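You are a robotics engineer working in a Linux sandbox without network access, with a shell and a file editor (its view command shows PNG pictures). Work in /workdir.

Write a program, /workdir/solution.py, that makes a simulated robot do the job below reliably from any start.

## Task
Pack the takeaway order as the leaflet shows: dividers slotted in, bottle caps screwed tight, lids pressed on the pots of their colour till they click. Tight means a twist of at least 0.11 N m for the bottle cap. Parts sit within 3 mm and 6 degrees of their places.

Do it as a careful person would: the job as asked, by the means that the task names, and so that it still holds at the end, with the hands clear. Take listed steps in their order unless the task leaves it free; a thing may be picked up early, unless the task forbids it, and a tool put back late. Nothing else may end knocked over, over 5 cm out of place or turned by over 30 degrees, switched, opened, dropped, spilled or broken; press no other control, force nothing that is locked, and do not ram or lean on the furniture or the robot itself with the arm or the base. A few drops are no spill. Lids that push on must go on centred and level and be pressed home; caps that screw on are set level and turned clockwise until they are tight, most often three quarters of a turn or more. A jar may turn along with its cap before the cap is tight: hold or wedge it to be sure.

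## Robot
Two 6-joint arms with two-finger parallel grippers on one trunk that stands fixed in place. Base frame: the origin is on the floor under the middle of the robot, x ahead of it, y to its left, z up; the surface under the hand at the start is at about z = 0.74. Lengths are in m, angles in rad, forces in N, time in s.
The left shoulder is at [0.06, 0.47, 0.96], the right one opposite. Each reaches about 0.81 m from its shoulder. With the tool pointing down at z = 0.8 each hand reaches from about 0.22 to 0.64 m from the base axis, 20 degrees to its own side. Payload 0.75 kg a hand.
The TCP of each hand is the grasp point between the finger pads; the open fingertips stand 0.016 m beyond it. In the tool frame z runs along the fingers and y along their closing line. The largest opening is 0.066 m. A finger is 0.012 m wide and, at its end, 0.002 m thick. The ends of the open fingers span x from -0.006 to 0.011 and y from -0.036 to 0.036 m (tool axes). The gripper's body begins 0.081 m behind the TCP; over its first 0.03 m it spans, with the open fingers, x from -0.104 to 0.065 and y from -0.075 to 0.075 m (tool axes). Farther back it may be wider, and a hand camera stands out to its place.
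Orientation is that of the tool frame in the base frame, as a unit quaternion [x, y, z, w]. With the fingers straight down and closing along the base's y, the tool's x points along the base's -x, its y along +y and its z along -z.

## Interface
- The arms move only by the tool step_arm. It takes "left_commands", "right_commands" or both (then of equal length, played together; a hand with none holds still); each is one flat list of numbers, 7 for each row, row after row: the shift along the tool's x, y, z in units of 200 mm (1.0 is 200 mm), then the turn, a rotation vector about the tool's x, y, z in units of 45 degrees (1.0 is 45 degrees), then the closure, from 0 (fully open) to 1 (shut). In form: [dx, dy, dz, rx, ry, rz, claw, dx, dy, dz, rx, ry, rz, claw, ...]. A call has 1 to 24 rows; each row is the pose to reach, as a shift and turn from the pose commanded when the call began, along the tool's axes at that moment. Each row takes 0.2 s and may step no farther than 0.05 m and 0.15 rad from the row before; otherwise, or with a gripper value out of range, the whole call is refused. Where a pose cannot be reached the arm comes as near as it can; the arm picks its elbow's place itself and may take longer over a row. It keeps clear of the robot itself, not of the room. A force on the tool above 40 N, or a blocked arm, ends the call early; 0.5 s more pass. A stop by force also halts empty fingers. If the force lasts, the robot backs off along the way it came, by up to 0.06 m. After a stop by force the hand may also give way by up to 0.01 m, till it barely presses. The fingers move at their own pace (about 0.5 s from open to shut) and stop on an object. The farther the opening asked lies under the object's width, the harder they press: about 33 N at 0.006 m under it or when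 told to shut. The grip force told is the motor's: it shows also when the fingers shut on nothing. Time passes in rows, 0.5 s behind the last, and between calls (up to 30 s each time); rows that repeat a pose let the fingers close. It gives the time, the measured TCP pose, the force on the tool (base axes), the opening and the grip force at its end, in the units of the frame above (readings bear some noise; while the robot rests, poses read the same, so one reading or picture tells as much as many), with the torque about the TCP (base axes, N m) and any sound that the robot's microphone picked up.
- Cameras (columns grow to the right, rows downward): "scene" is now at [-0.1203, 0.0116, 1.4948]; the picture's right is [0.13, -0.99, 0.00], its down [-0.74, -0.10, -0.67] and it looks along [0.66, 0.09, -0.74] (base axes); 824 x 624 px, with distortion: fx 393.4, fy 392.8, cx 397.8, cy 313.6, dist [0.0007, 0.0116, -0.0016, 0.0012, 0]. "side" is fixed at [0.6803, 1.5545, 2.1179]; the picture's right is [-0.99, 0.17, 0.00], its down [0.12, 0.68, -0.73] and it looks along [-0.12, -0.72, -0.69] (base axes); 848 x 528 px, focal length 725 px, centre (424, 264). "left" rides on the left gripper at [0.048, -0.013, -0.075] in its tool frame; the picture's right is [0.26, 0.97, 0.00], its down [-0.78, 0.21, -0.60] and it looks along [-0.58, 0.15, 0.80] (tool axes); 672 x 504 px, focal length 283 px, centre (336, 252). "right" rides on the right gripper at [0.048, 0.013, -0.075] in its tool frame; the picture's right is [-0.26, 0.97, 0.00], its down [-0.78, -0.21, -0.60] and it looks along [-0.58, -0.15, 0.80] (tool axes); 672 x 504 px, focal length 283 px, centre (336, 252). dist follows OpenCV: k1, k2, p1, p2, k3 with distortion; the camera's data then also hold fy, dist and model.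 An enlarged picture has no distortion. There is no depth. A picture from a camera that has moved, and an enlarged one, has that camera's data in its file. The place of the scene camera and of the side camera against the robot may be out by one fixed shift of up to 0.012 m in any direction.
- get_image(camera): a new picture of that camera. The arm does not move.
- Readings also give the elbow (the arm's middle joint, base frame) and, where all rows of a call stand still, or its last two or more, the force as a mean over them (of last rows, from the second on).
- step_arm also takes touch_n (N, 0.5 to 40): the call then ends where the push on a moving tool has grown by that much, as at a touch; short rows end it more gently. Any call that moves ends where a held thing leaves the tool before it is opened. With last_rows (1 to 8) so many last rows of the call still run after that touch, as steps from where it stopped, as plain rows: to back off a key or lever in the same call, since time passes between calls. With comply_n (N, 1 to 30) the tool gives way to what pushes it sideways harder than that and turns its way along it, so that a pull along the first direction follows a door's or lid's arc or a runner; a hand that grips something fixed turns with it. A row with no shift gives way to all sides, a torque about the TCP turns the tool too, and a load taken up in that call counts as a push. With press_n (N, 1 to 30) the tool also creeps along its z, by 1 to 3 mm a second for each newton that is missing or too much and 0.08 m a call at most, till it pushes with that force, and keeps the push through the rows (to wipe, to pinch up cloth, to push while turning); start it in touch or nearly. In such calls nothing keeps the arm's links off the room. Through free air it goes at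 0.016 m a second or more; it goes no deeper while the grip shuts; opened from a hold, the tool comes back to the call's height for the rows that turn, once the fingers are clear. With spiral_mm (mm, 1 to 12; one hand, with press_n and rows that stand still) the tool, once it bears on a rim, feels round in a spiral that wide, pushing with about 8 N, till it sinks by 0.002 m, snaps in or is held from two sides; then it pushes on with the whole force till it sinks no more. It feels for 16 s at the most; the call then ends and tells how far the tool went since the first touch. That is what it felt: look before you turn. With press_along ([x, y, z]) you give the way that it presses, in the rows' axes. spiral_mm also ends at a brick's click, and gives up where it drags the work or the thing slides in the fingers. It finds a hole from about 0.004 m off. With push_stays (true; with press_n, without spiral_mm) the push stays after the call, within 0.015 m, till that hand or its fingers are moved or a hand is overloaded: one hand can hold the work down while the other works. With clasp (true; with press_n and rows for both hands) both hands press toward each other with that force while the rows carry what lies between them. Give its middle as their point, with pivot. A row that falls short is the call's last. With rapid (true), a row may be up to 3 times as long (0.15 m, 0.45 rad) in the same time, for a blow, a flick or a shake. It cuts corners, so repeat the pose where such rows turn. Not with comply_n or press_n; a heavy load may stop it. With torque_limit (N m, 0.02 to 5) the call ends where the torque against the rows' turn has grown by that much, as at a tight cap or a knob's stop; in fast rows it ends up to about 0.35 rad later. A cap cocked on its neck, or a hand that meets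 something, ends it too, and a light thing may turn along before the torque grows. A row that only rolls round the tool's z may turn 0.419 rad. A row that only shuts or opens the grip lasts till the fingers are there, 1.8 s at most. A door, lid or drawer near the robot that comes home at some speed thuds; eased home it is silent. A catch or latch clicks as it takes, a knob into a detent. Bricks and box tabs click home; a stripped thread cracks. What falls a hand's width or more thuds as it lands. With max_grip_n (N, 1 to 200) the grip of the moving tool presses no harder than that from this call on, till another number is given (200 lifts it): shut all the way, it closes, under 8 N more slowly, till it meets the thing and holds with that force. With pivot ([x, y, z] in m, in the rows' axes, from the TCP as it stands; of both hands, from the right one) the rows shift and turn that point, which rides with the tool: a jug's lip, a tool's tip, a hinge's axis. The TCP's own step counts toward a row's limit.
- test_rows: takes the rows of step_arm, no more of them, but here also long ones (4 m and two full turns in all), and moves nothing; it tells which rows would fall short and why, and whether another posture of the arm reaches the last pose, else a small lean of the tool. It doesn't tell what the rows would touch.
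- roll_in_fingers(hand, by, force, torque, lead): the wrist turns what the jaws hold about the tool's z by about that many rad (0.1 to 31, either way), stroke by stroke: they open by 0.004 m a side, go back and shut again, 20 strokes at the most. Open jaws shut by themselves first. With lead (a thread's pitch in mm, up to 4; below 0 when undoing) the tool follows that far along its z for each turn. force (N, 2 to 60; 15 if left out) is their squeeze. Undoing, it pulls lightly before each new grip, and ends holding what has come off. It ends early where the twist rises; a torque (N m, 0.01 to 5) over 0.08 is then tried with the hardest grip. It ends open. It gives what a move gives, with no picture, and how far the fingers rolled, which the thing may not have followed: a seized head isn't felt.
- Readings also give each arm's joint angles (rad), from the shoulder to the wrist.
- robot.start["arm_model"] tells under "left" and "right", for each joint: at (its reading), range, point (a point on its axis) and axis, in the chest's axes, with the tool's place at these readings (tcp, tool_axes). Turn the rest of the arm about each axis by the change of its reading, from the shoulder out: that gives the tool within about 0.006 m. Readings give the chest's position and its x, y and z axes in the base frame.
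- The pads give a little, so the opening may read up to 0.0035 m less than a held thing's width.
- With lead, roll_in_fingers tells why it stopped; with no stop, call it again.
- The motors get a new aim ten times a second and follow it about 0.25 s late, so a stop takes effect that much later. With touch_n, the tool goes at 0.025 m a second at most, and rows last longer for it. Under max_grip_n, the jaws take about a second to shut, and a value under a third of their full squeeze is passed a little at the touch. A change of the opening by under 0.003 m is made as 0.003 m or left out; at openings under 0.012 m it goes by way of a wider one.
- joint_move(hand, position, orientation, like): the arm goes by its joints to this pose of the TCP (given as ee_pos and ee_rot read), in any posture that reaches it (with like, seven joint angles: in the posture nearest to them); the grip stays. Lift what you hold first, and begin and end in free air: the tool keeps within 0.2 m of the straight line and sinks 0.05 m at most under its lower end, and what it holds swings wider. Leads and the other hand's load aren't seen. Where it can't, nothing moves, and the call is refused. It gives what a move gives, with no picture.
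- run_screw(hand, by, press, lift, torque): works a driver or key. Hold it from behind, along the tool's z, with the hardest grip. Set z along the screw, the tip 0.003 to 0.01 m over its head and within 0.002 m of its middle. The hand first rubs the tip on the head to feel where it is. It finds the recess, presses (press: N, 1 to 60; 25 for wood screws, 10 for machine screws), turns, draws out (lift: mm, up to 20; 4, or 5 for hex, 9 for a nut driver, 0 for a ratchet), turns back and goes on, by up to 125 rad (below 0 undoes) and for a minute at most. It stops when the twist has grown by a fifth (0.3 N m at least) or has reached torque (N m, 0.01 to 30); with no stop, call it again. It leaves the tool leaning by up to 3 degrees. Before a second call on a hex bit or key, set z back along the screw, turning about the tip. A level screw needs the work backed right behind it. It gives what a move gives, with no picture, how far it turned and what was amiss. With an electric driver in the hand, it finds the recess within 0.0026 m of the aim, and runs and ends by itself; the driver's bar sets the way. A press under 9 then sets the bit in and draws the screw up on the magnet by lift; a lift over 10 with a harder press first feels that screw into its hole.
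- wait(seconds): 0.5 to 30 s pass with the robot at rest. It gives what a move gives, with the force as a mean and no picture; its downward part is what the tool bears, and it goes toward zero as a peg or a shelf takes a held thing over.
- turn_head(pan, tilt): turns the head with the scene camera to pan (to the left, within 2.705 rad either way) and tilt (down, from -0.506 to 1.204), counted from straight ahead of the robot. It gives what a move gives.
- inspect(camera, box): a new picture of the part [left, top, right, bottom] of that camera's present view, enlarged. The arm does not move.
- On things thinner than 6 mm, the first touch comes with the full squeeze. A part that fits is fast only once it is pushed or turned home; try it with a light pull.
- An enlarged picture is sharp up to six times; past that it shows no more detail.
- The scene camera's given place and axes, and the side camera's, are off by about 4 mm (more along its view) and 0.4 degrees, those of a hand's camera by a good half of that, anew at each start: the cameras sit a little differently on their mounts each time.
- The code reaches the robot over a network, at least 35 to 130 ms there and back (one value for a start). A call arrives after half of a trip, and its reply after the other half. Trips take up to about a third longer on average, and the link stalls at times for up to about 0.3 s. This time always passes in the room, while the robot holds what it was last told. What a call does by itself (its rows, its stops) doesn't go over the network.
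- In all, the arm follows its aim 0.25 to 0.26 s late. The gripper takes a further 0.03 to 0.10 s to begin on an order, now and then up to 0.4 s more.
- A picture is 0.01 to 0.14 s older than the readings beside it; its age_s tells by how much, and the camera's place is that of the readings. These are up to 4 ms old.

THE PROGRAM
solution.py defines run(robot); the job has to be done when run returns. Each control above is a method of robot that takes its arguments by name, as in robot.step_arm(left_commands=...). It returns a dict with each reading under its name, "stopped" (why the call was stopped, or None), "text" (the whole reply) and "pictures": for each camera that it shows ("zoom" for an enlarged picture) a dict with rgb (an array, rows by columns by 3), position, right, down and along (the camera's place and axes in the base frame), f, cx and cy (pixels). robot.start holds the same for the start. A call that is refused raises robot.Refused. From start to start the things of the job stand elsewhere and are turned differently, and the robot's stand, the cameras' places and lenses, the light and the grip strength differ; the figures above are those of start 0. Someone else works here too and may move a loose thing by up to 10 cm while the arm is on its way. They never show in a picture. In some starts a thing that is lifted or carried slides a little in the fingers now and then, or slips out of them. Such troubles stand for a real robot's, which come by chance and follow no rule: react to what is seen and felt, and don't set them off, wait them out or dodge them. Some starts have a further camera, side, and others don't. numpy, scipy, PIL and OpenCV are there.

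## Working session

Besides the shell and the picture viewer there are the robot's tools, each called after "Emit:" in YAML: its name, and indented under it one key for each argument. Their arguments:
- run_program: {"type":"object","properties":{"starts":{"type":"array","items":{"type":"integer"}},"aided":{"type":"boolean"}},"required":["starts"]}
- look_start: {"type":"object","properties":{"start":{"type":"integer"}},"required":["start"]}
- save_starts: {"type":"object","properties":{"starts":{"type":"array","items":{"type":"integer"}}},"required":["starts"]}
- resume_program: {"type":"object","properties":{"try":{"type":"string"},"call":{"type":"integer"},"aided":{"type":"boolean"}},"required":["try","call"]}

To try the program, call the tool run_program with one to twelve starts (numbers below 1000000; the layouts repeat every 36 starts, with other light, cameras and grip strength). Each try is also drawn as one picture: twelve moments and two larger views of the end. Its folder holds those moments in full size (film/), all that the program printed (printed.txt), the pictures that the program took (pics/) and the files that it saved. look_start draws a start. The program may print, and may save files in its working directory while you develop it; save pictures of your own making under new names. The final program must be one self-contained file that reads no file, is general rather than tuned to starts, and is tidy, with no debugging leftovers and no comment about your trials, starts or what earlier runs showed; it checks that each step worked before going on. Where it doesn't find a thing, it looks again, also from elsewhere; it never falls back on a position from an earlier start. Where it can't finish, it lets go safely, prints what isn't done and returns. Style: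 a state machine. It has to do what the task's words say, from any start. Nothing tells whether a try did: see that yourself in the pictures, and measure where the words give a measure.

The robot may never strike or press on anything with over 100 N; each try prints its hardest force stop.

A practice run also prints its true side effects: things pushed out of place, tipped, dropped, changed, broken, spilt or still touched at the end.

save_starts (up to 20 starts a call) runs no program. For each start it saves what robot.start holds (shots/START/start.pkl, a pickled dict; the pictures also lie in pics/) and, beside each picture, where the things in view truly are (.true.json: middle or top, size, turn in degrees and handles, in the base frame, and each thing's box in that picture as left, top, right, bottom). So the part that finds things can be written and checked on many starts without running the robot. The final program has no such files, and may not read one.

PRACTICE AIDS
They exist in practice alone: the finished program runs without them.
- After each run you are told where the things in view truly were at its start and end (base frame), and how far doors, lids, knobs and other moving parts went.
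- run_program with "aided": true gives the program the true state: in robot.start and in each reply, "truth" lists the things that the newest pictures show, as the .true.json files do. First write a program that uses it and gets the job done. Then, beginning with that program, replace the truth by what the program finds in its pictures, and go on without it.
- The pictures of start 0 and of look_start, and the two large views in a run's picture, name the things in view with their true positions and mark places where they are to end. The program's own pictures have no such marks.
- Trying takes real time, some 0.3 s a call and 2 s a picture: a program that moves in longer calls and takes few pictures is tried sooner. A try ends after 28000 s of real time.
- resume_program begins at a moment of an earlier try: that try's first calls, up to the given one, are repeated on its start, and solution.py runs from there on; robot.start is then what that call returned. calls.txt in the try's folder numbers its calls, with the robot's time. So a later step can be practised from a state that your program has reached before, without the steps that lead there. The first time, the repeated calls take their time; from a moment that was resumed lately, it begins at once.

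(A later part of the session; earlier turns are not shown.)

```bash
cd /workdir; cat src/0*.py src/10_geometry.py src/20_shapes.py 2>/dev/null
```

```text
"""Packs the takeaway order into its carrier, in the order of the leaflet.

Every part has a small geometric model. The edges of these models are fitted to the pictures, and one Kalman
filter keeps the poses of the parts, the cameras' mounts and the errors of the arms' joints. A planner chooses arm,
grasp and path. A state machine takes each part through find, pick, carry, set, fasten and check.
"""
import itertools
from dataclasses import dataclass, replace
from enum import Enum, auto

import cv2
import numpy as np
from numpy.linalg import inv, norm
from scipy.spatial import ConvexHull
from scipy.spatial.transform import Rotation

MM = 1e-3
DEG = np.pi / 180
TABLE = 0.74


# ---------------------------------------------------------------------------------------------------- geometry

def turn(axis, angle):
    """Rotation matrix, or a stack of them, about the x (0), y (1) or z (2) axis."""
    angle = np.asarray(angle, float)
    i, j = (axis + 1) % 3, (axis + 2) % 3
    R = np.zeros(angle.shape + (3, 3))
    R[..., axis, axis] = 1
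    R[..., i, i] = R[..., j, j] = np.cos(angle)
    R[..., j, i] = np.sin(angle)
    R[..., i, j] = -np.sin(angle)
    return R


def pose(R=np.eye(3), p=(0, 0, 0)):
    R, p = np.asarray(R, float), np.asarray(p, float)
    M = np.zeros(np.broadcast_shapes(R.shape[:-2], p.shape[:-1]) + (4, 4))
    M[..., :3, :3], M[..., :3, 3], M[..., 3, 3] = R, p, 1
    return M


def shift(x=0.0, y=0.0, z=0.0):
    return pose(p=np.stack(np.broadcast_arrays(x, y, z), -1))


def upright(p, yaw=0.0):
    return pose(turn(2, yaw), p)


def spin(yaw):
    return pose(turn(2, yaw))


def level(M):
    return upright(M[:3, 3], yaw_of(M))


def yaw_of(M):
    return np.arctan2(M[..., 1, 0] - M[..., 0, 1], M[..., 0, 0] + M[..., 1, 1])


def lean_of(M):
    return np.arccos(np.clip(M[..., 2, 2], -1, 1))


def wrap(angle, period=2 * np.pi):
    return (angle + period / 2) % period - period / 2


def from_twist(x):
    return pose(Rotation.from_rotvec(x[..., 3:]).as_matrix(), x[..., :3])


def to_twist(M):
    return np.concatenate([M[..., :3, 3], Rotation.from_matrix(M[..., :3, :3]).as_rotvec()], -1)


def adjoint(M):
    R = M[:3, :3]
    return np.block([[R, np.cross(M[:3, 3], R.T).T], [np.zeros((3, 3)), R]])


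def carry(M, X):
    """Points X moved by the pose M, or by each of a stack of poses."""
    X = np.asarray(X, float)
    if X.ndim == 1:
        return M[..., :3, :3] @ X + M[..., :3, 3]
    return X @ np.swapaxes(M[..., :3, :3], -1, -2) + M[..., None, :3, 3]


def box(xs, ys, zs):
    """Corners of a box whose extents are given in millimetres."""
    return np.array(list(itertools.product(xs, ys, zs))) * MM


def rings(profile, count=24):
    """Points of a body of revolution whose (radius, height) pairs are given in millimetres."""
    a = np.arange(count) * 2 * np.pi / count
    return np.concatenate([np.c_[r * np.cos(a), r * np.sin(a), np.full(count, z)] for r, z in profile]) * MM


def skin(corners, spacing):
    """Points spread over the surface of the convex hull of some corners."""
    points = []
    for a, b, c in corners[ConvexHull(corners).simplices]:
        n = int(np.ceil(2 * max(norm(a - b), norm(b - c), norm(c - a)) / spacing))
        i, j = np.triu_indices(n + 1)
        points.append((np.outer(i, a) + np.outer(j - i, b) + np.outer(n - j, c)) / n)
    points = np.concatenate(points)
    outermost = np.argsort(-norm(points - corners.mean(0), axis=1))
    points = np.concatenate([corners, points[outermost]])
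    return points[np.unique(np.floor(points / spacing), axis=0, return_index=True)[1]]


class Body:
    """A union of convex parts, each kept as the planes that bound it."""

    def __init__(self, *parts):
        self.parts = parts
        planes = [np.unique(ConvexHull(part).equations.round(5), axis=0) for part in parts]
        self.starts = np.cumsum([0] + [len(p) for p in planes[:-1]])
        planes = np.concatenate(planes)
        self.normals, self.offsets = planes[:, :3].T, planes[:, 3]
        self.corners = np.concatenate(parts)
        self.low, self.high = self.corners.min(0), self.corners.max(0)
        self.middle, self.radius = (self.low + self.high) / 2, norm(self.high - self.low) / 2

    def distance(self, X, far=0.03):
        """A lower bound on the distance of each point, negative inside and at most `far`."""
        result = np.full(X.shape[:-1], far)
        near = np.all((X > self.low - far) & (X < self.high + far), -1)
        if near.any():
            depth = np.maximum.reduceat(X[near] @ self.normals + self.offsets, self.starts, 1)
            result[near] = np.minimum(depth.min(1), far)
        return result

    def hides(self, eye, X, behind=False):
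        """Whether the body lies on the line from the eye to each point, or also on its continuation."""
        ray = eye - X
        result = np.zeros(len(X), bool)
        near = norm(np.cross(self.middle - X, ray), axis=1) < self.radius * norm(ray, axis=1)
        if near.any():
            rate = ray[near] @ self.normals + 1e-12
            t = -(X[near] @ self.normals + self.offsets + 0.3 * MM) / rate
            enter = np.maximum.reduceat(np.where(rate < 0, t, -np.inf), self.starts, 1)
            leave = np.minimum.reduceat(np.where(rate > 0, t, np.inf), self.starts, 1)
            result[near] = ((enter < leave) & (enter < 1) & ((leave > 0) | behind)).any(1)
        return result


# ------------------------------------------------------------------------------------------------------ shapes
# A shape's origin is the middle of its foot, with z up and x along its length. Sizes are in millimetres.
# A visible edge names the colour channel that rises across it, towards its `inward` side.

LIGHT, WARM, BLUE, RED, YELLOW, GREEN, DARK, ANY = range(8)


def line(a, b, inward, channel, spacing=5.0):
    """Edge samples along a straight line, as rows of point, tangent, inward direction and channel."""
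    a, b = np.array(a, float), np.array(b, float)
    count = max(2, int(norm(b - a) / spacing))
    t = (np.arange(count)[:, None] + 0.5) / count
    rest = np.r_[(b - a) / norm(b - a), inward, channel]
    return np.c_[(a + t * (b - a)) * MM, np.tile(rest, (count, 1))]


def circle(radius, height, outward, up, channel, count=40):
    """Edge samples round the z axis; the channel rises along the given mix of outward and up."""
    a = np.arange(count) * 2 * np.pi / count
    c, s, one = np.cos(a), np.sin(a), np.ones(count)
    return np.c_[radius * MM * c, radius * MM * s, height * MM * one, -s, c, 0 * one,
                 outward * c, outward * s, up * one, channel * one]


def rounded_box(length, width, height, radius):
    steps = np.linspace(0, np.pi / 2, 4)
    ball = np.array([[np.cos(a) * np.cos(b), np.sin(a) * np.cos(b), np.sin(b)] for a in steps for b in steps])
    octant = np.unique((np.array([length, width, height]) / 2 - radius + radius * ball).round(6), axis=0)
    corners = np.concatenate([octant * signs for signs in itertools.product((1, -1), repeat=3)])
    return (corners + [0, 0, height / 2]) * MM


@dataclass(eq=False)
class Shape:
    body: Body
    colour: str
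    outlines: tuple = ()        # convex point sets, each with (lowest z, highest z, channel) bands of its outline
    edges: np.ndarray = None
    round: bool = False
    probes: np.ndarray = None   # points that show the shape's colour from wherever they are seen
    halo: np.ndarray = None     # points beside it that don't
    vagueness: float = 1.0      # how much less than usual its edges are to be trusted

    def __post_init__(self):
        self.size = self.body.high - self.body.low
        self.skin = skin(self.body.corners, max(10 * MM, self.body.radius / 10))
        if self.probes is None:
            shell = skin(self.body.corners, self.body.radius / 2.2)
            inwards = self.body.middle - shell
            self.probes = shell + 3.5 * MM * inwards / norm(inwards, axis=1)[:, None]


def whole(channel):
    return ((-1000, 1000, channel),)


def turned_shape(profile, colour, channel, edges=None):
    return Shape(Body(rings(profile)), colour, ((rings(profile, 72), whole(channel)),), edges, True)


def carrier_shape():
    x, y, z, wall, inner = 138, 66.5, 34, 3, 96
    parts, edges = [box((-x, x), (-y, y), (0, FLOOR / MM))], []
    for s in (1, -1):
        parts += [box((-x, x), (s * y, s * (y - wall)), (0, z)), box((s * x, s * (x - wall)), (-y, y), (0, z))]
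        edges += [line((-x + 4, s * y, z), (x - 4, s * y, z), (0, -s, 0), WARM, 7),
                  line((-inner + 4, s * (y - wall), z), (inner - 4, s * (y - wall), z), (0, s, 0), WARM, 7),
                  line((s * x, -y + 4, z), (s * x, y - 4, z), (-s, 0, 0), WARM, 6),
                  line((s * (x - wall), -y + 6, z), (s * (x - wall), y - 6, z), (s, 0, 0), WARM, 6)]
        for u in (1, -1):
            parts.append(box((s * inner, s * (inner + wall)), (u * 1.9, u * y), (0, z)))
            edges += [line((s * inner, u * 6, z), (s * inner, u * (y - 6), z), (s, 0, 0), WARM, 6),
                      line((s * (inner + wall), u * 6, z), (s * (inner + wall), u * (y - 6), z), (-s, 0, 0), WARM, 6)]
    return Shape(Body(*parts), 'card', (), np.concatenate(edges))


def divider_shape(half, foot, top_slots):
    """A plate whose lower part is `foot` long from the middle, with slots from above or else one from below."""
    h, t, slot, step = 38, 1.5, 1.9, 16
    ends = [-half, *np.add.outer(top_slots, [-3.5, 3.5]).ravel(), half]
    edges = []
    for s in (1, -1):
        edges += [line((a + 1, s * t, h), (b - 1, s * t, h), (0, -s, 0), LIGHT, 4) for a, b in zip(ends[::2], ends[1::2])]
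        for u in (1, -1):
            edges += [line((u * half, s * t, step + 2), (u * half, s * t, h - 1), (1, 0, 0), ANY, 2.5),
                      line((u * foot, s * t, 4), (u * foot, s * t, step - 1), (1, 0, 0), ANY, 2.5),
                      line((u * 6, s * t, 0), (u * (foot - 4), s * t, 0), (0, 0, 1), ANY, 7)]
            edges += [line((x + u * slot, s * t, 21), (x + u * slot, s * t, 35), (1, 0, 0), ANY, 3.5) for x in top_slots]
            if not top_slots:
                edges.append(line((u * slot, s * t, 3), (u * slot, s * t, 17), (1, 0, 0), ANY, 3.5))
    body = Body(box((-half, half), (-t, t), (step, h)), box((-foot, foot), (-t, t), (0, step + 1)))
    return Shape(body, 'board', (), np.concatenate(edges))


def bottle_shape():
    belly = [(24, 0.8), (26.4, 2), (27.1, 4.5), (27.1, 78), (26.5, 85), (25, 92), (22.1, 99), (17.2, 106.3)]
    neck = [(15, 108), (15, 119), (14.4, 120)]
    outlines = ((rings(belly, 72), ((-1, 26, LIGHT), (40, 75, BLUE), (79, 105, LIGHT))),
                (rings(neck, 72), ((110, 121, LIGHT),)))
    edges = np.concatenate([circle(27, 76, 0, -1, BLUE, 60), circle(12.1, 120, 1, 0, LIGHT)])
    return Shape(Body(rings([(24, 0)] + belly[2:4] + belly[5:]), rings([(15, 106), (15, 120)])),
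                 'bottle', outlines, edges, True)


def toast_shape():
    core = np.concatenate([box((-56, 56), (-10.5, 10.5), (4, 76)), box((-52, 52), (-14.5, 14.5), (4, 76)),
                           box((-52, 52), (-10.5, 10.5), (0, 80))])
    return Shape(Body(core), 'toast', ((rounded_box(111.6, 28.6, 79.2, 4) + [0, 0, 0.6 * MM], whole(WARM)),))


def rack_shape():
    base = box((-85, 85), (-55, 55), (0, 7))
    body = Body(base, box((-50, -40), (-52, 52), (0, 20)), box((40, 50), (-52, 52), (0, 20)))
    return Shape(body, 'rack', ((base, whole(BLUE)),), probes=box(range(-81, 82, 27), range(-51, 52, 17), [5]),
                 vagueness=3.0)


def leaflet_shape():
    half, foot, top = 208, (0, 5), (150, 266)
    edges = [line((-half, *foot), (half, *foot), (0, 1, 1), LIGHT, 7)]
    edges += [line((s * half, *foot), (s * half, 60, 109), (-s, 0, 0), LIGHT, 5) for s in (1, -1)]
    corners = np.array([(s * half, y, z) for s in (1, -1) for y, z in (foot, top, (195, 0), (0, 0))]) * MM
    across = np.linspace(5 - half, half - 5, 16)
    probes = np.concatenate([box(across, [y], [z]) for y, z in ((4, 12), (20, 40), (40, 75))])
    halo = np.concatenate([box(across, [-8], [0]), box((-half - 8, half + 8), (0, 10, 20, 30), [15])])
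    return Shape(Body(corners), 'paper', (), np.concatenate(edges), probes=probes, halo=halo)


FLOOR = 3 * MM
SAUCES = {'red': RED, 'yellow': YELLOW, 'green': GREEN}
SHAPES = {
    'carrier': carrier_shape(),
    'leaflet': leaflet_shape(),
    'rack': rack_shape(),
    'long divider': divider_shape(99, 95.5, (-32.5, 32.5)),
    'short divider': divider_shape(63, 63, ()),
    'toast': toast_shape(),
    'bottle': bottle_shape(),
    'cap': turned_shape([(17.4, 0), (18, 2.3), (18.1, 13), (17.4, 14.6)], 'blue', BLUE),
    **{c + ' pot': turned_shape([(23.3, 0.3), (26.15, 50), (25.7, 51.6)], c, ch) for c, ch in SAUCES.items()},
    **{c + ' lid': turned_shape([(29.1, 0), (29.4, 8.5), (28.4, 9.9)], c, ch) for c, ch in SAUCES.items()},
}
# Colours against which a shape's edges can't be told.
ALIKE = {'card': ('toast',), 'board': ('toast', 'bottle', 'paper'), 'toast': ('toast', 'paper', 'yellow', 'red'),
         'bottle': ('bottle', 'toast', 'paper', 'board'), 'paper': (), 'rack': (), 'blue': ('blue', 'rack', 'paper'),
         'red': ('red', 'paper'), 'yellow': ('yellow', 'paper'), 'green': ('green', 'paper')}
```

```bash
cd /workdir; cat src/30_vision.py src/40_kinematics.py src/50_belief.py
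```

```text
# ------------------------------------------------------------------------------------------------------ vision

class View:
    """A picture, with its colours scaled so that the table is a neutral grey of 128."""

    def __init__(self, picture, grey):
        self.f, self.centre = picture['f'], np.array([picture['cx'], picture['cy']])
        self.size = np.array(picture['rgb'].shape[1::-1])
        self.rgb = cv2.GaussianBlur(picture['rgb'].astype(np.float32), (0, 0), 0.7) * np.float32(128 / grey)
        self.channels = {}

    def project(self, X):
        return self.centre + self.f * X[..., :2] / np.maximum(X[..., 2:], 1e-3)

    def contains(self, pixels, border=3):
        return np.all((pixels > border) & (pixels < self.size - border), -1)

    def look_up(self, image, X):
        """An image's values where points in the camera's frame show; zero for those out of view."""
        pixels = self.project(X)
        x, y = np.moveaxis(np.clip(pixels, 0, self.size - 1).astype(int), -1, 0)
        return image[y, x] * (self.contains(pixels, 0) & (X[..., 2] > 0.01))

    def channel(self, which):
        if which not in self.channels:
            r, g, b = cv2.split(self.rgb)
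            self.channels[which] = {LIGHT: lambda: (r + g + b) / 3, DARK: lambda: (r + g + b) / -3,
                                    WARM: lambda: 1.5 * r - 0.5 * b, BLUE: lambda: b - r,
                                    RED: lambda: r - g - np.abs(g - b), GREEN: lambda: 1.5 * (g - r),
                                    YELLOW: lambda: 1.5 * np.minimum(r, g) - 0.5 * r - b,
                                    ANY: lambda: self.rgb}[which]()
        return self.channels[which]

    def shows(self, colour, scale):
        """Where the picture has a colour; `scale` is roughly how many pixels a metre covers."""
        rgb = cv2.GaussianBlur(self.rgb, (0, 0), 4 * MM * scale) if colour == 'toast' else self.rgb
        r, g, b = cv2.split(rgb / (rgb.max(2, keepdims=True) + 10))
        light, blue = rgb.max(2), b - r > 0.3
        from_blue = cv2.distanceTransform(np.uint8(~blue), cv2.DIST_L2, 3) / scale
        if colour == 'rack':
            return cv2.distanceTransform(np.uint8(from_blue < 0.022), cv2.DIST_L2, 3) / scale > 0.02
        return {'blue': blue,
                'table': (np.abs(r - g) < 0.05) & (np.abs(g - b) < 0.05) & (light > 90) & (light < 150),
                'bottle': blue | (from_blue < 0.06) & (light > 140) & (np.abs(r - b) < 0.3),
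                'red': (r - g > 0.42) & (np.abs(g - b) < 0.22),
                'yellow': (g - b > 0.42) & (r > g),
                'green': (g - r > 0.1) & (g - b > 0.15),
                'card': (r - g > 0.1) & (r - g < 0.5) & (g - b > 0.1) & (g - b < 0.45),
                'toast': ((r - g > 0.06) & (light > 115) | (r - b > 0.05) & (light > 190)) & (r - g < 0.5) & (g - b < 0.14),
                'paper': (light > 165) | (np.maximum(np.abs(r - g), np.abs(g - b)) > 0.15)}[colour]

    def covered(self, bodies, margin):
        """The pixels that some bodies, each with its pose in the camera's frame, take up."""
        mask = np.zeros(self.size[::-1], np.uint8)
        for body, M in bodies:
            for part in body.parts:
                seen = clip_to_front(carry(M, part))
                if len(seen):
                    outline = cv2.convexHull(np.clip(self.project(seen), -3e4, 3e4).astype(np.int32))
                    cv2.fillConvexPoly(mask, outline, 1)
        return cv2.dilate(mask, np.ones((2 * margin + 1,) * 2, np.uint8)) > 0

    def slopes(self, channel, pixels, normals, reach):
        """Offsets along the normals, and how steeply the channel rises there."""
        s = np.arange(-np.ceil(reach) - 1, np.ceil(reach) + 1.01, 0.5)
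        across = normals[:, None, ::-1] * [1, -1]
        spots = pixels[:, None] + s[:, None] * normals[:, None]
        profile = sum(sample(self.channel(channel), spots + k * across) for k in (-1.2, 0, 1.2)) / 3
        slope = profile[:, 2:] - profile[:, :-2]
        return s[1:-1], norm(slope, axis=2) / 1.7 if channel == ANY else slope

    def edge_maps(self, channel, low, high, slack):
        """For each of eight directions, how well an edge shows within `slack` pixels, in a part of the picture."""
        part = self.channel(channel)[low[1]:high[1], low[0]:high[0]]
        gx, gy = cv2.Sobel(part, -1, 1, 0) / 8, cv2.Sobel(part, -1, 0, 1) / 8
        disc = cv2.getStructuringElement(cv2.MORPH_ELLIPSE, (2 * slack + 1,) * 2)
        maps = []
        for a in np.arange(8) * np.pi / 4:
            c, s = np.float32(np.cos(a)), np.float32(np.sin(a))
            along, across = c * gx + s * gy, s * gx - c * gy
            if channel == ANY:
                along, across = norm(along, axis=2) / 1.7, norm(across, axis=2) / 1.7
            strength = np.clip((along - np.abs(across) - 1.5) / 8, 0, 1)
            maps.append(cv2.blur(cv2.dilate(strength, disc), (slack | 1,) * 2))
        return np.array(maps)


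def clip_to_front(X, near=15 * MM):
    """Points that span the part of a convex set that lies in front of a camera."""
    front, back = X[X[:, 2] >= near], X[X[:, 2] < near]
    a, b = front[:, None], back[None]
    cuts = a + (b - a) * (near - a[..., 2:]) / (b[..., 2:] - a[..., 2:])
    return np.concatenate([front, cuts.reshape(-1, 3)])


def sample(image, pixels):
    spots = (pixels - 0.5).astype(np.float32)
    return cv2.remap(image, spots[..., 0], spots[..., 1], cv2.INTER_LINEAR, borderMode=cv2.BORDER_REPLICATE)


def outline_samples(view, M, points, bands):
    """Edge samples on the outline that a convex set of points has, seen from the camera."""
    seen = carry(M, points)
    if seen[:, 2].min() < 5 * MM:
        return np.zeros((0, 10))
    pixels = view.project(seen)
    order = cv2.convexHull(pixels.astype(np.float32), returnPoints=False)[:, 0]
    order = np.r_[order, order[0]]
    run = np.r_[0, np.cumsum(norm(np.diff(pixels[order], axis=0), axis=1))]
    count = int(np.clip(run[-1] / 3, 24, 130))
    at = (np.arange(count) + 0.5) * run[-1] / count
    k = np.searchsorted(run, at) - 1
    a, b = points[order[k]], points[order[k + 1]]
    X = a + ((at - run[k]) / (run[k + 1] - run[k]))[:, None] * (b - a)
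    rows = np.c_[X, (b - a) / norm(b - a, axis=1)[:, None], points.mean(0) - X, np.full(count, -1)]
    for low, high, channel in bands:
        rows[(X[:, 2] >= low * MM) & (X[:, 2] <= high * MM), 9] = channel
    return rows[rows[:, 9] >= 0]


def visible_samples(view, shape, M, screens):
    """The edge samples of a shape that should show in a view, when its pose in the camera's frame is M."""
    rows = [outline_samples(view, M, points, bands) for points, bands in shape.outlines]
    rows = np.concatenate(rows + ([] if shape.edges is None else [shape.edges]))
    seen = carry(M, rows[:, :3])
    keep = (seen[:, 2] > 20 * MM) & view.contains(view.project(seen))
    keep[keep] = ~shape.body.hides(inv(M)[:3, 3], rows[keep, :3])
    for body, to_body, alike, neighbour in screens:
        if keep.any():
            to_body = to_body if neighbour is None else neighbour @ inv(M)
            keep[keep] = ~body.hides(to_body[:3, 3], carry(to_body, seen[keep]), alike)
    return rows[keep]


class Edges:
    """The edge samples of a rigid group of shapes, each given with its place in the group and its screens."""

    def __init__(self, view, group, M):
        rows = []
        for shape, place, screens in group:
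            own = visible_samples(view, shape, M @ place, screens)
            R = place[:3, :3].T
            rows.append(np.c_[carry(place, own[:, :3]), own[:, 3:6] @ R, own[:, 6:9] @ R, own[:, 9]])
        rows = np.concatenate(rows)
        seen = carry(M, rows[:, :3])
        self.points, self.channels, self.pixels = rows[:, :3], rows[:, 9].astype(int), view.project(seen)
        lens = np.zeros((len(rows), 2, 3))
        lens[:, 0, 0] = lens[:, 1, 1] = view.f
        lens[:, :, 2] = view.centre - self.pixels
        moves = lens @ M[:3, :3] / seen[:, 2, None, None]
        self.flow = np.concatenate([moves, np.cross(self.points[:, None], moves)], 2)
        tangent, inward = (np.einsum('nij,nj->ni', moves, rows[:, k:k + 3]) for k in (3, 6))
        normals = tangent[:, ::-1] * [1, -1] / (norm(tangent, axis=1)[:, None] + 1e-9)
        self.normals = normals * np.where((normals * inward).sum(1) < 0, -1, 1)[:, None]
        self.rates = np.einsum('ni,nij->nj', self.normals, self.flow)

    def __len__(self):
        return len(self.points)

    def spread(self, cov):
        """How many pixels the samples may be off, for a given covariance of the pose."""
        return np.sqrt(np.percentile(np.einsum('nij,jk,nik->n', self.flow, cov, self.flow), 80))

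    def offsets(self, view, reach):
        """How far along its normal each sample finds its edge in the picture; NaN where it finds none."""
        found = np.full(len(self), np.nan)
        for channel in np.unique(self.channels):
            mine = np.flatnonzero(self.channels == channel)
            s, slope = view.slopes(channel, self.pixels[mine], self.normals[mine], reach)
            before, here, after = slope[:, :-2], slope[:, 1:-1], slope[:, 2:]
            peaks = (here >= before) & (here > after) & (here > 4)
            merit = peaks * np.sqrt(np.clip(here, 0, 40)) * np.exp(-0.7 * (s[1:-1] / reach) ** 2)
            best = np.arange(len(mine)), merit.argmax(1)
            a, b, c = before[best], here[best], after[best]
            fine = s[1:-1][best[1]] + 0.25 * (a - c) / np.minimum(a - 2 * b + c, -1e-6)
            found[mine] = np.where(peaks[best], fine, np.nan)
        return found


@dataclass
class Fit:
    twist: np.ndarray           # from the expected pose to the fitted one
    weight: np.ndarray          # information that the picture holds on the twist
    pull: np.ndarray            # weight times the twist that the picture alone would give
    expected: int               # edge samples that should show
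    matched: int                # those of them that do
    surprise: float             # squared Mahalanobis length of the twist

    @property
    def share(self):
        return self.matched / max(self.expected, 1)

    @property
    def good(self):
        return self.share > 0.55 and self.matched >= 12 and self.surprise < 30

    @property
    def absent(self):
        return self.share < 0.35 and self.expected >= 30

    @property
    def merit(self):
        return self.matched / (self.expected + 10) - 0.004 * self.surprise


def guess_twists(view, edges, M, cov, rng):
    """A few poses within the uncertainty at which the picture shows many of the shape's edges, and their slack."""
    spread = edges.spread(cov)
    slack = int(np.clip(spread / 4, 2, 7))
    pick = np.unique(np.linspace(0, len(edges) - 1, 150).astype(int))
    points, channels = edges.points[pick], edges.channels[pick]
    bins = np.round(np.arctan2(*edges.normals[pick].T[::-1]) / (np.pi / 4)).astype(int) % 8
    low = np.maximum(edges.pixels.min(0) - 4 * spread - 12, 0).astype(int)
    high = np.minimum(edges.pixels.max(0) + 4 * spread + 12, view.size).astype(int)
    maps = {c: view.edge_maps(c, low, high, slack) for c in np.unique(channels)}
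    root, precision = np.linalg.cholesky(cov), inv(cov)

    def rate(twists):
        pixels = view.project(carry(M @ from_twist(twists), points))
        inside = np.all((pixels >= low) & (pixels < high), -1)
        x, y = np.moveaxis(np.clip(pixels - low, 0, high - low - 1).astype(int), -1, 0)
        total = sum((m[bins[channels == c], y[:, channels == c], x[:, channels == c]] * inside[:, channels == c]).sum(1)
                    for c, m in maps.items())
        return total / len(pick) - 0.004 * np.einsum('ni,ij,nj->n', twists, precision, twists)

    twists = 1.3 * rng.standard_normal((int(np.clip(12 * spread ** 2, 200, 2500)), 6)) @ root.T
    for scale in (0.3, 0.12):
        best = twists[np.argsort(-rate(twists))[:25]]
        twists = np.r_[best, np.repeat(best, 16, 0) + scale * rng.standard_normal((400, 6)) @ root.T]
    guesses = []
    for twist in twists[np.argsort(-rate(twists))]:
        if all(np.abs(edges.rates @ (twist - other)).mean() > slack for other in guesses):
            guesses.append(twist)
        if len(guesses) == 3:
            break
    return guesses, slack


def refine(view, group, M, cov, twist, reach):
    """Robust least squares on the edges, with an unknown common bias of the edges as a seventh value."""
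    prior = np.zeros((7, 7))
    prior[:6, :6], prior[6, 6] = inv(cov), 1 / 0.3 ** 2
    reaches = [r for r in (reach, reach / 2) if r > 2.2] + [2.0, 1.5]
    for reach in reaches:
        edges = Edges(view, group, M @ from_twist(twist))
        offsets = edges.offsets(view, reach)
        ok = np.isfinite(offsets)
        if ok.sum() < 8:
            return Fit(twist, np.zeros((6, 6)), np.zeros(6), len(edges), 0, 0.0)
        J, offsets = np.c_[edges.rates, edges.channels != ANY][ok], offsets[ok]
        step = np.zeros(7)
        for scale in np.array([0.8, 0.5, 0.35, 0.3]) * reach:
            w = min(1, 50 / ok.sum()) / (0.3 * reach) ** 2 / (1 + ((offsets - J @ step) / scale) ** 2) ** 2
            H, g = J.T * w @ J, J.T * w @ offsets
            step = np.linalg.solve(H + prior, g - prior[:, :6] @ twist)
        start, twist = twist, to_twist(from_twist(twist) @ from_twist(step[:6]))
    share = H[:6, 6] / (H[6, 6] + prior[6, 6])
    weight = H[:6, :6] - np.outer(share, H[6, :6])
    return Fit(twist, weight, g[:6] - share * g[6] + weight @ start, len(edges),
               int((np.abs(offsets - J @ step) < 0.9).sum()), twist @ prior[:6, :6] @ twist)


def fit_group(view, group, M, cov, rng):
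    """Fits a group near its expected pose M in the camera's frame. None if too little of it should show."""
    edges = Edges(view, group, M)
    if len(edges) < 16:
        return None
    if len(group) == 1 and group[0][0].round:
        cov = cov * np.outer(*[[1, 1, 1, 1, 1, 0]] * 2)
    cov = cov + np.diag([0.1 * MM] * 3 + [0.05 * DEG] * 3) ** 2
    spread = edges.spread(cov)
    fits = [refine(view, group, M, cov, np.zeros(6), min(1 + 1.5 * spread, 8))]
    if spread > 1.2 and fits[0].share < (0.8 if spread < 6 else 0.92):
        guesses, slack = guess_twists(view, edges, M, cov, rng)
        fits += [refine(view, group, M, cov, guess, 1.5 * slack + 1) for guess in guesses]
    return max(fits, key=lambda fit: fit.merit)


def colour_match(view, shape, poses, verdict):
    """For poses in the camera's frame, the shares of a shape's probes that speak for and against it."""
    votes = view.look_up(verdict, carry(poses, shape.probes))
    spills = 0 if shape.halo is None else (view.look_up(verdict, carry(poses, shape.halo)) > 0).mean(-1)
    return (votes > 0).mean(-1), (votes < 0).mean(-1) + spills


# -------------------------------------------------------------------------------------------------- kinematics

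SIDES = {'left': 1, 'right': -1}
UPPER_ARM = np.array([0.06, 0.0, 0.3])
FOREARM = 0.3
HAND = 0.2
OPENING = 66 * MM
JOINT_LOW = np.array([-3.0, -1.75, 0.56, -2.9, 0.25, -2.9])
JOINT_HIGH = np.array([3.0, 1.17, 2.9, 2.9, 2.1, 2.9])
WRIST_TO_TOOL = np.array([[0, 0, 1], [0, 1, 0], [-1, 0, 0.0]])
CAMERA_MOUNTS = {'left': [0.0479, -0.0126, -0.0755, -0.5432, -0.4187, 1.2648],
                 'right': [0.0479, 0.0128, -0.0757, -0.4477, -0.5833, 1.7590]}

# One finger, from its tip's inner face outwards, and the rest of the hand, in the tool's frame.
FINGERTIP = np.array([[-1.4, 0, 16], [8.6, 0, 16], [8.6, 1.6, 16], [-1.4, 1.6, 16], [-22.1, 5.6, -42],
                      [15.6, 5.3, -42], [20.1, 27.4, -42], [-23.5, 27.4, -42]]) * MM
KNUCKLE = np.concatenate([FINGERTIP[4:], box((-28, 31), (6.5, 29), (-52, -59)), box((-24, 24), (7, 30), (-82, -83))])
PALM = (box((-30, 28), (-76, 76), (-81, -104)), box((-42, 42), (-20, 20), (-92, -106)),
        box((-26, 26), (-26, 26), (-104, -215)), box((-116, -58), (-23, 23), (-84, -142)),
        box((-60, -20), (-14, 14), (-108, -142)))
FINGER_SHAPES = {s: Shape(Body(FINGERTIP * [1, s, 1]), 'dark', ((FINGERTIP * [1, s, 1], ((-30, 20, DARK),)),))
                 for s in (1, -1)}
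FINGER_BODIES = {s: Body(FINGERTIP * [1, s, 1], KNUCKLE * [1, s, 1]) for s in (1, -1)}
LENS_HOUSING = box((-11, 11), (-11, 11), (-25, -3))
FOREARM_BODY = Body(box((-30, 200), (-22, 22), (-22, 22)), box((200, 320), (-34, 34), (-30, 30)))
PLATFORM = Body(box((-300, 177), (-625, 625), (740, 835)),
                *[rings([(70, 830), (70, 990)], 12) + [0.06, 0.47 * s, 0] for s in (1, -1)])
UPPER_ARM_BODY = Body(box((-25, 25), (-30, 30), (-30, 300)), box((-25, 90), (-40, 40), (240, 330)))


def shoulder(side):
    return np.array([0.06, 0.47 * side, 0.96])


def link_poses(side, q):
    """Poses of upper arm, forearm and tool, and the joints' axes and points on them, from the shoulder."""
    R1 = turn(2, -side * q[0]) @ turn(1, q[1])
    R2 = R1 @ turn(1, q[2] - np.pi / 2)
    R3 = R2 @ turn(0, -side * q[3])
    R5 = R3 @ turn(1, q[4]) @ turn(0, -side * q[5])
    p0, elbow = np.zeros(3), R1 @ UPPER_ARM
    wrist = elbow + FOREARM * R2[:, 0]
    axes = np.array([[0, 0, -side], R1[:, 1], R1[:, 1], -side * R2[:, 0], R3[:, 1], -side * R5[:, 0]])
    tool = pose(R5 @ WRIST_TO_TOOL, wrist + HAND * R5[:, 0])
    return pose(R1, p0), pose(R3, elbow), tool, axes, np.array([p0, p0, elbow, wrist, wrist, wrist])


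def forward(side, q):
    return link_poses(side, q)[2]


def inverse(side, tools):
    """Joint angles, elbow up and wrist bent down, for a tool pose or a stack of them."""
    w = tools[..., :3, 3] - HAND * tools[..., :3, 2]
    upper, kink = norm(UPPER_ARM), np.arctan2(UPPER_ARM[0], UPPER_ARM[2])
    bend = np.arccos(np.clip(((w ** 2).sum(-1) - upper ** 2 - FOREARM ** 2) / (2 * upper * FOREARM), -1, 1))
    heading = np.arctan2(w[..., 1], w[..., 0])
    q1 = (np.arctan2(np.hypot(w[..., 0], w[..., 1]), w[..., 2]) - kink
          - np.arctan2(FOREARM * np.sin(bend), upper + FOREARM * np.cos(bend)))
    forearm = turn(2, heading) @ turn(1, q1 + bend + kink - np.pi / 2)
    M = np.swapaxes(forearm, -1, -2) @ tools[..., :3, :3] @ WRIST_TO_TOOL.T
    return np.stack([-side * heading, q1, bend + kink, -side * np.arctan2(M[..., 1, 0], -M[..., 2, 0]),
                     np.arccos(np.clip(M[..., 0, 0], -1, 1)), -side * np.arctan2(M[..., 0, 1], M[..., 0, 2])], -1)


def pointing(heading, lean):
    """A tool that points down, leaning towards the heading, and closes along a level line."""
    return turn(2, heading) @ turn(1, -np.asarray(lean)) @ np.diag([-1.0, 1.0, -1.0])


def heading_of(tool):
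    return np.arctan2(-tool[..., 0, 1], tool[..., 1, 1])


# ------------------------------------------------------------------------------------------------------ belief

def sigmas(across, up, tilt, yaw):
    """Standard deviations of a twist, from millimetres and degrees."""
    return np.array([across * MM, across * MM, up * MM, tilt * DEG, tilt * DEG, yaw * DEG])


class Filter:
    """Error-state Kalman filter over blocks of six values."""

    def __init__(self):
        self.cov = np.zeros((0, 0))
        self.blocks = []

    def add(self, block, sigma):
        block.span = slice(len(self.cov), len(self.cov) + 6)
        self.blocks.append(block)
        self.cov = np.pad(self.cov, (0, 6))
        self.loosen(block, sigma)

    def loosen(self, block, sigma, keep=1.0):
        """Adds uncertainty to a block, of which only the share `keep` is remembered."""
        self.cov[block.span] *= keep
        self.cov[:, block.span] *= keep
        self.cov[block.span, block.span] += np.diag(np.square(sigma))

    def update(self, A, weight, pull):
        cross = self.cov @ A.T
        gain = cross @ inv(np.eye(6) + weight @ A @ cross)
        self.cov -= gain @ weight @ cross.T
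        self.cov = (self.cov + self.cov.T) / 2
        change = gain @ pull
        for block in self.blocks:
            block.nudge(change[block.span])


class JointError:
    """By how much an arm's joints truly stand beyond their readings."""

    def __init__(self, belief, sigma):
        self.value = np.zeros(6)
        belief.add(self, sigma)

    def nudge(self, change):
        self.value = self.value + change


class Frame:
    """An uncertain pose, in the base frame or in that of a parent that carries it."""

    def __init__(self, belief, local, sigma, parent=None):
        self.belief, self.local, self.parent = belief, local, parent
        belief.add(self, sigma)

    def nudge(self, change):
        self.local = self.local @ from_twist(change)

    @property
    def pose(self):
        return self.local if self.parent is None else self.parent.pose @ self.local

    @property
    def position(self):
        return self.pose[:3, 3]

    def sensitivity(self):
        """How the filter's values move this frame, as twists in the base frame."""
        J = np.zeros((6, len(self.belief.cov))) if self.parent is None else self.parent.sensitivity()
        J[:, self.span] = adjoint(self.pose)
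        return J

    def sensitivity_from(self, other):
        """How they move it against another frame, as twists in its own frame."""
        return adjoint(inv(self.pose)) @ (self.sensitivity() - (0 if other is None else other.sensitivity()))

    def doubt(self, other):
        A = self.sensitivity_from(other)
        return A @ self.belief.cov @ A.T

    def attach(self, parent):
        """Hands the frame over to another parent without moving it."""
        A, cov = self.sensitivity_from(parent), self.belief.cov
        cov[self.span] = A @ cov
        cov[:, self.span] = cov @ A.T
        self.local, self.parent = (self.pose if parent is None else inv(parent.pose) @ self.pose), parent

    def reset(self, parent, local, sigma):
        self.parent, self.local = parent, local
        self.belief.loosen(self, sigma, 0.0)

    def loosen(self, sigma):
        self.belief.loosen(self, sigma)

    @property
    def carried_by(self):
        return self.parent.carried_by if isinstance(self.parent, Frame) else self.parent


class Thing(Frame):
    def __init__(self, belief, kind):
        super().__init__(belief, np.eye(4), sigmas(1, 1, 1, 1))
        self.kind, self.shape = kind, SHAPES[kind]
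        self.found = False          # whether its pose on its parent can be trusted
        self.slot = None            # its place in the carrier, once it is there
        self.fit = None             # how it showed in the latest picture that should have shown it

    @property
    def known(self):
        return self.found and (not isinstance(self.parent, Thing) or self.parent.known)

    def rides_on(self, other):
        return self.parent is other or isinstance(self.parent, Thing) and self.parent.rides_on(other)


class Camera(Frame):
    def __init__(self, belief, name, local, sigma, parent=None):
        super().__init__(belief, local, sigma, parent)
        self.name = name
        self.lens = self.grey = None
```

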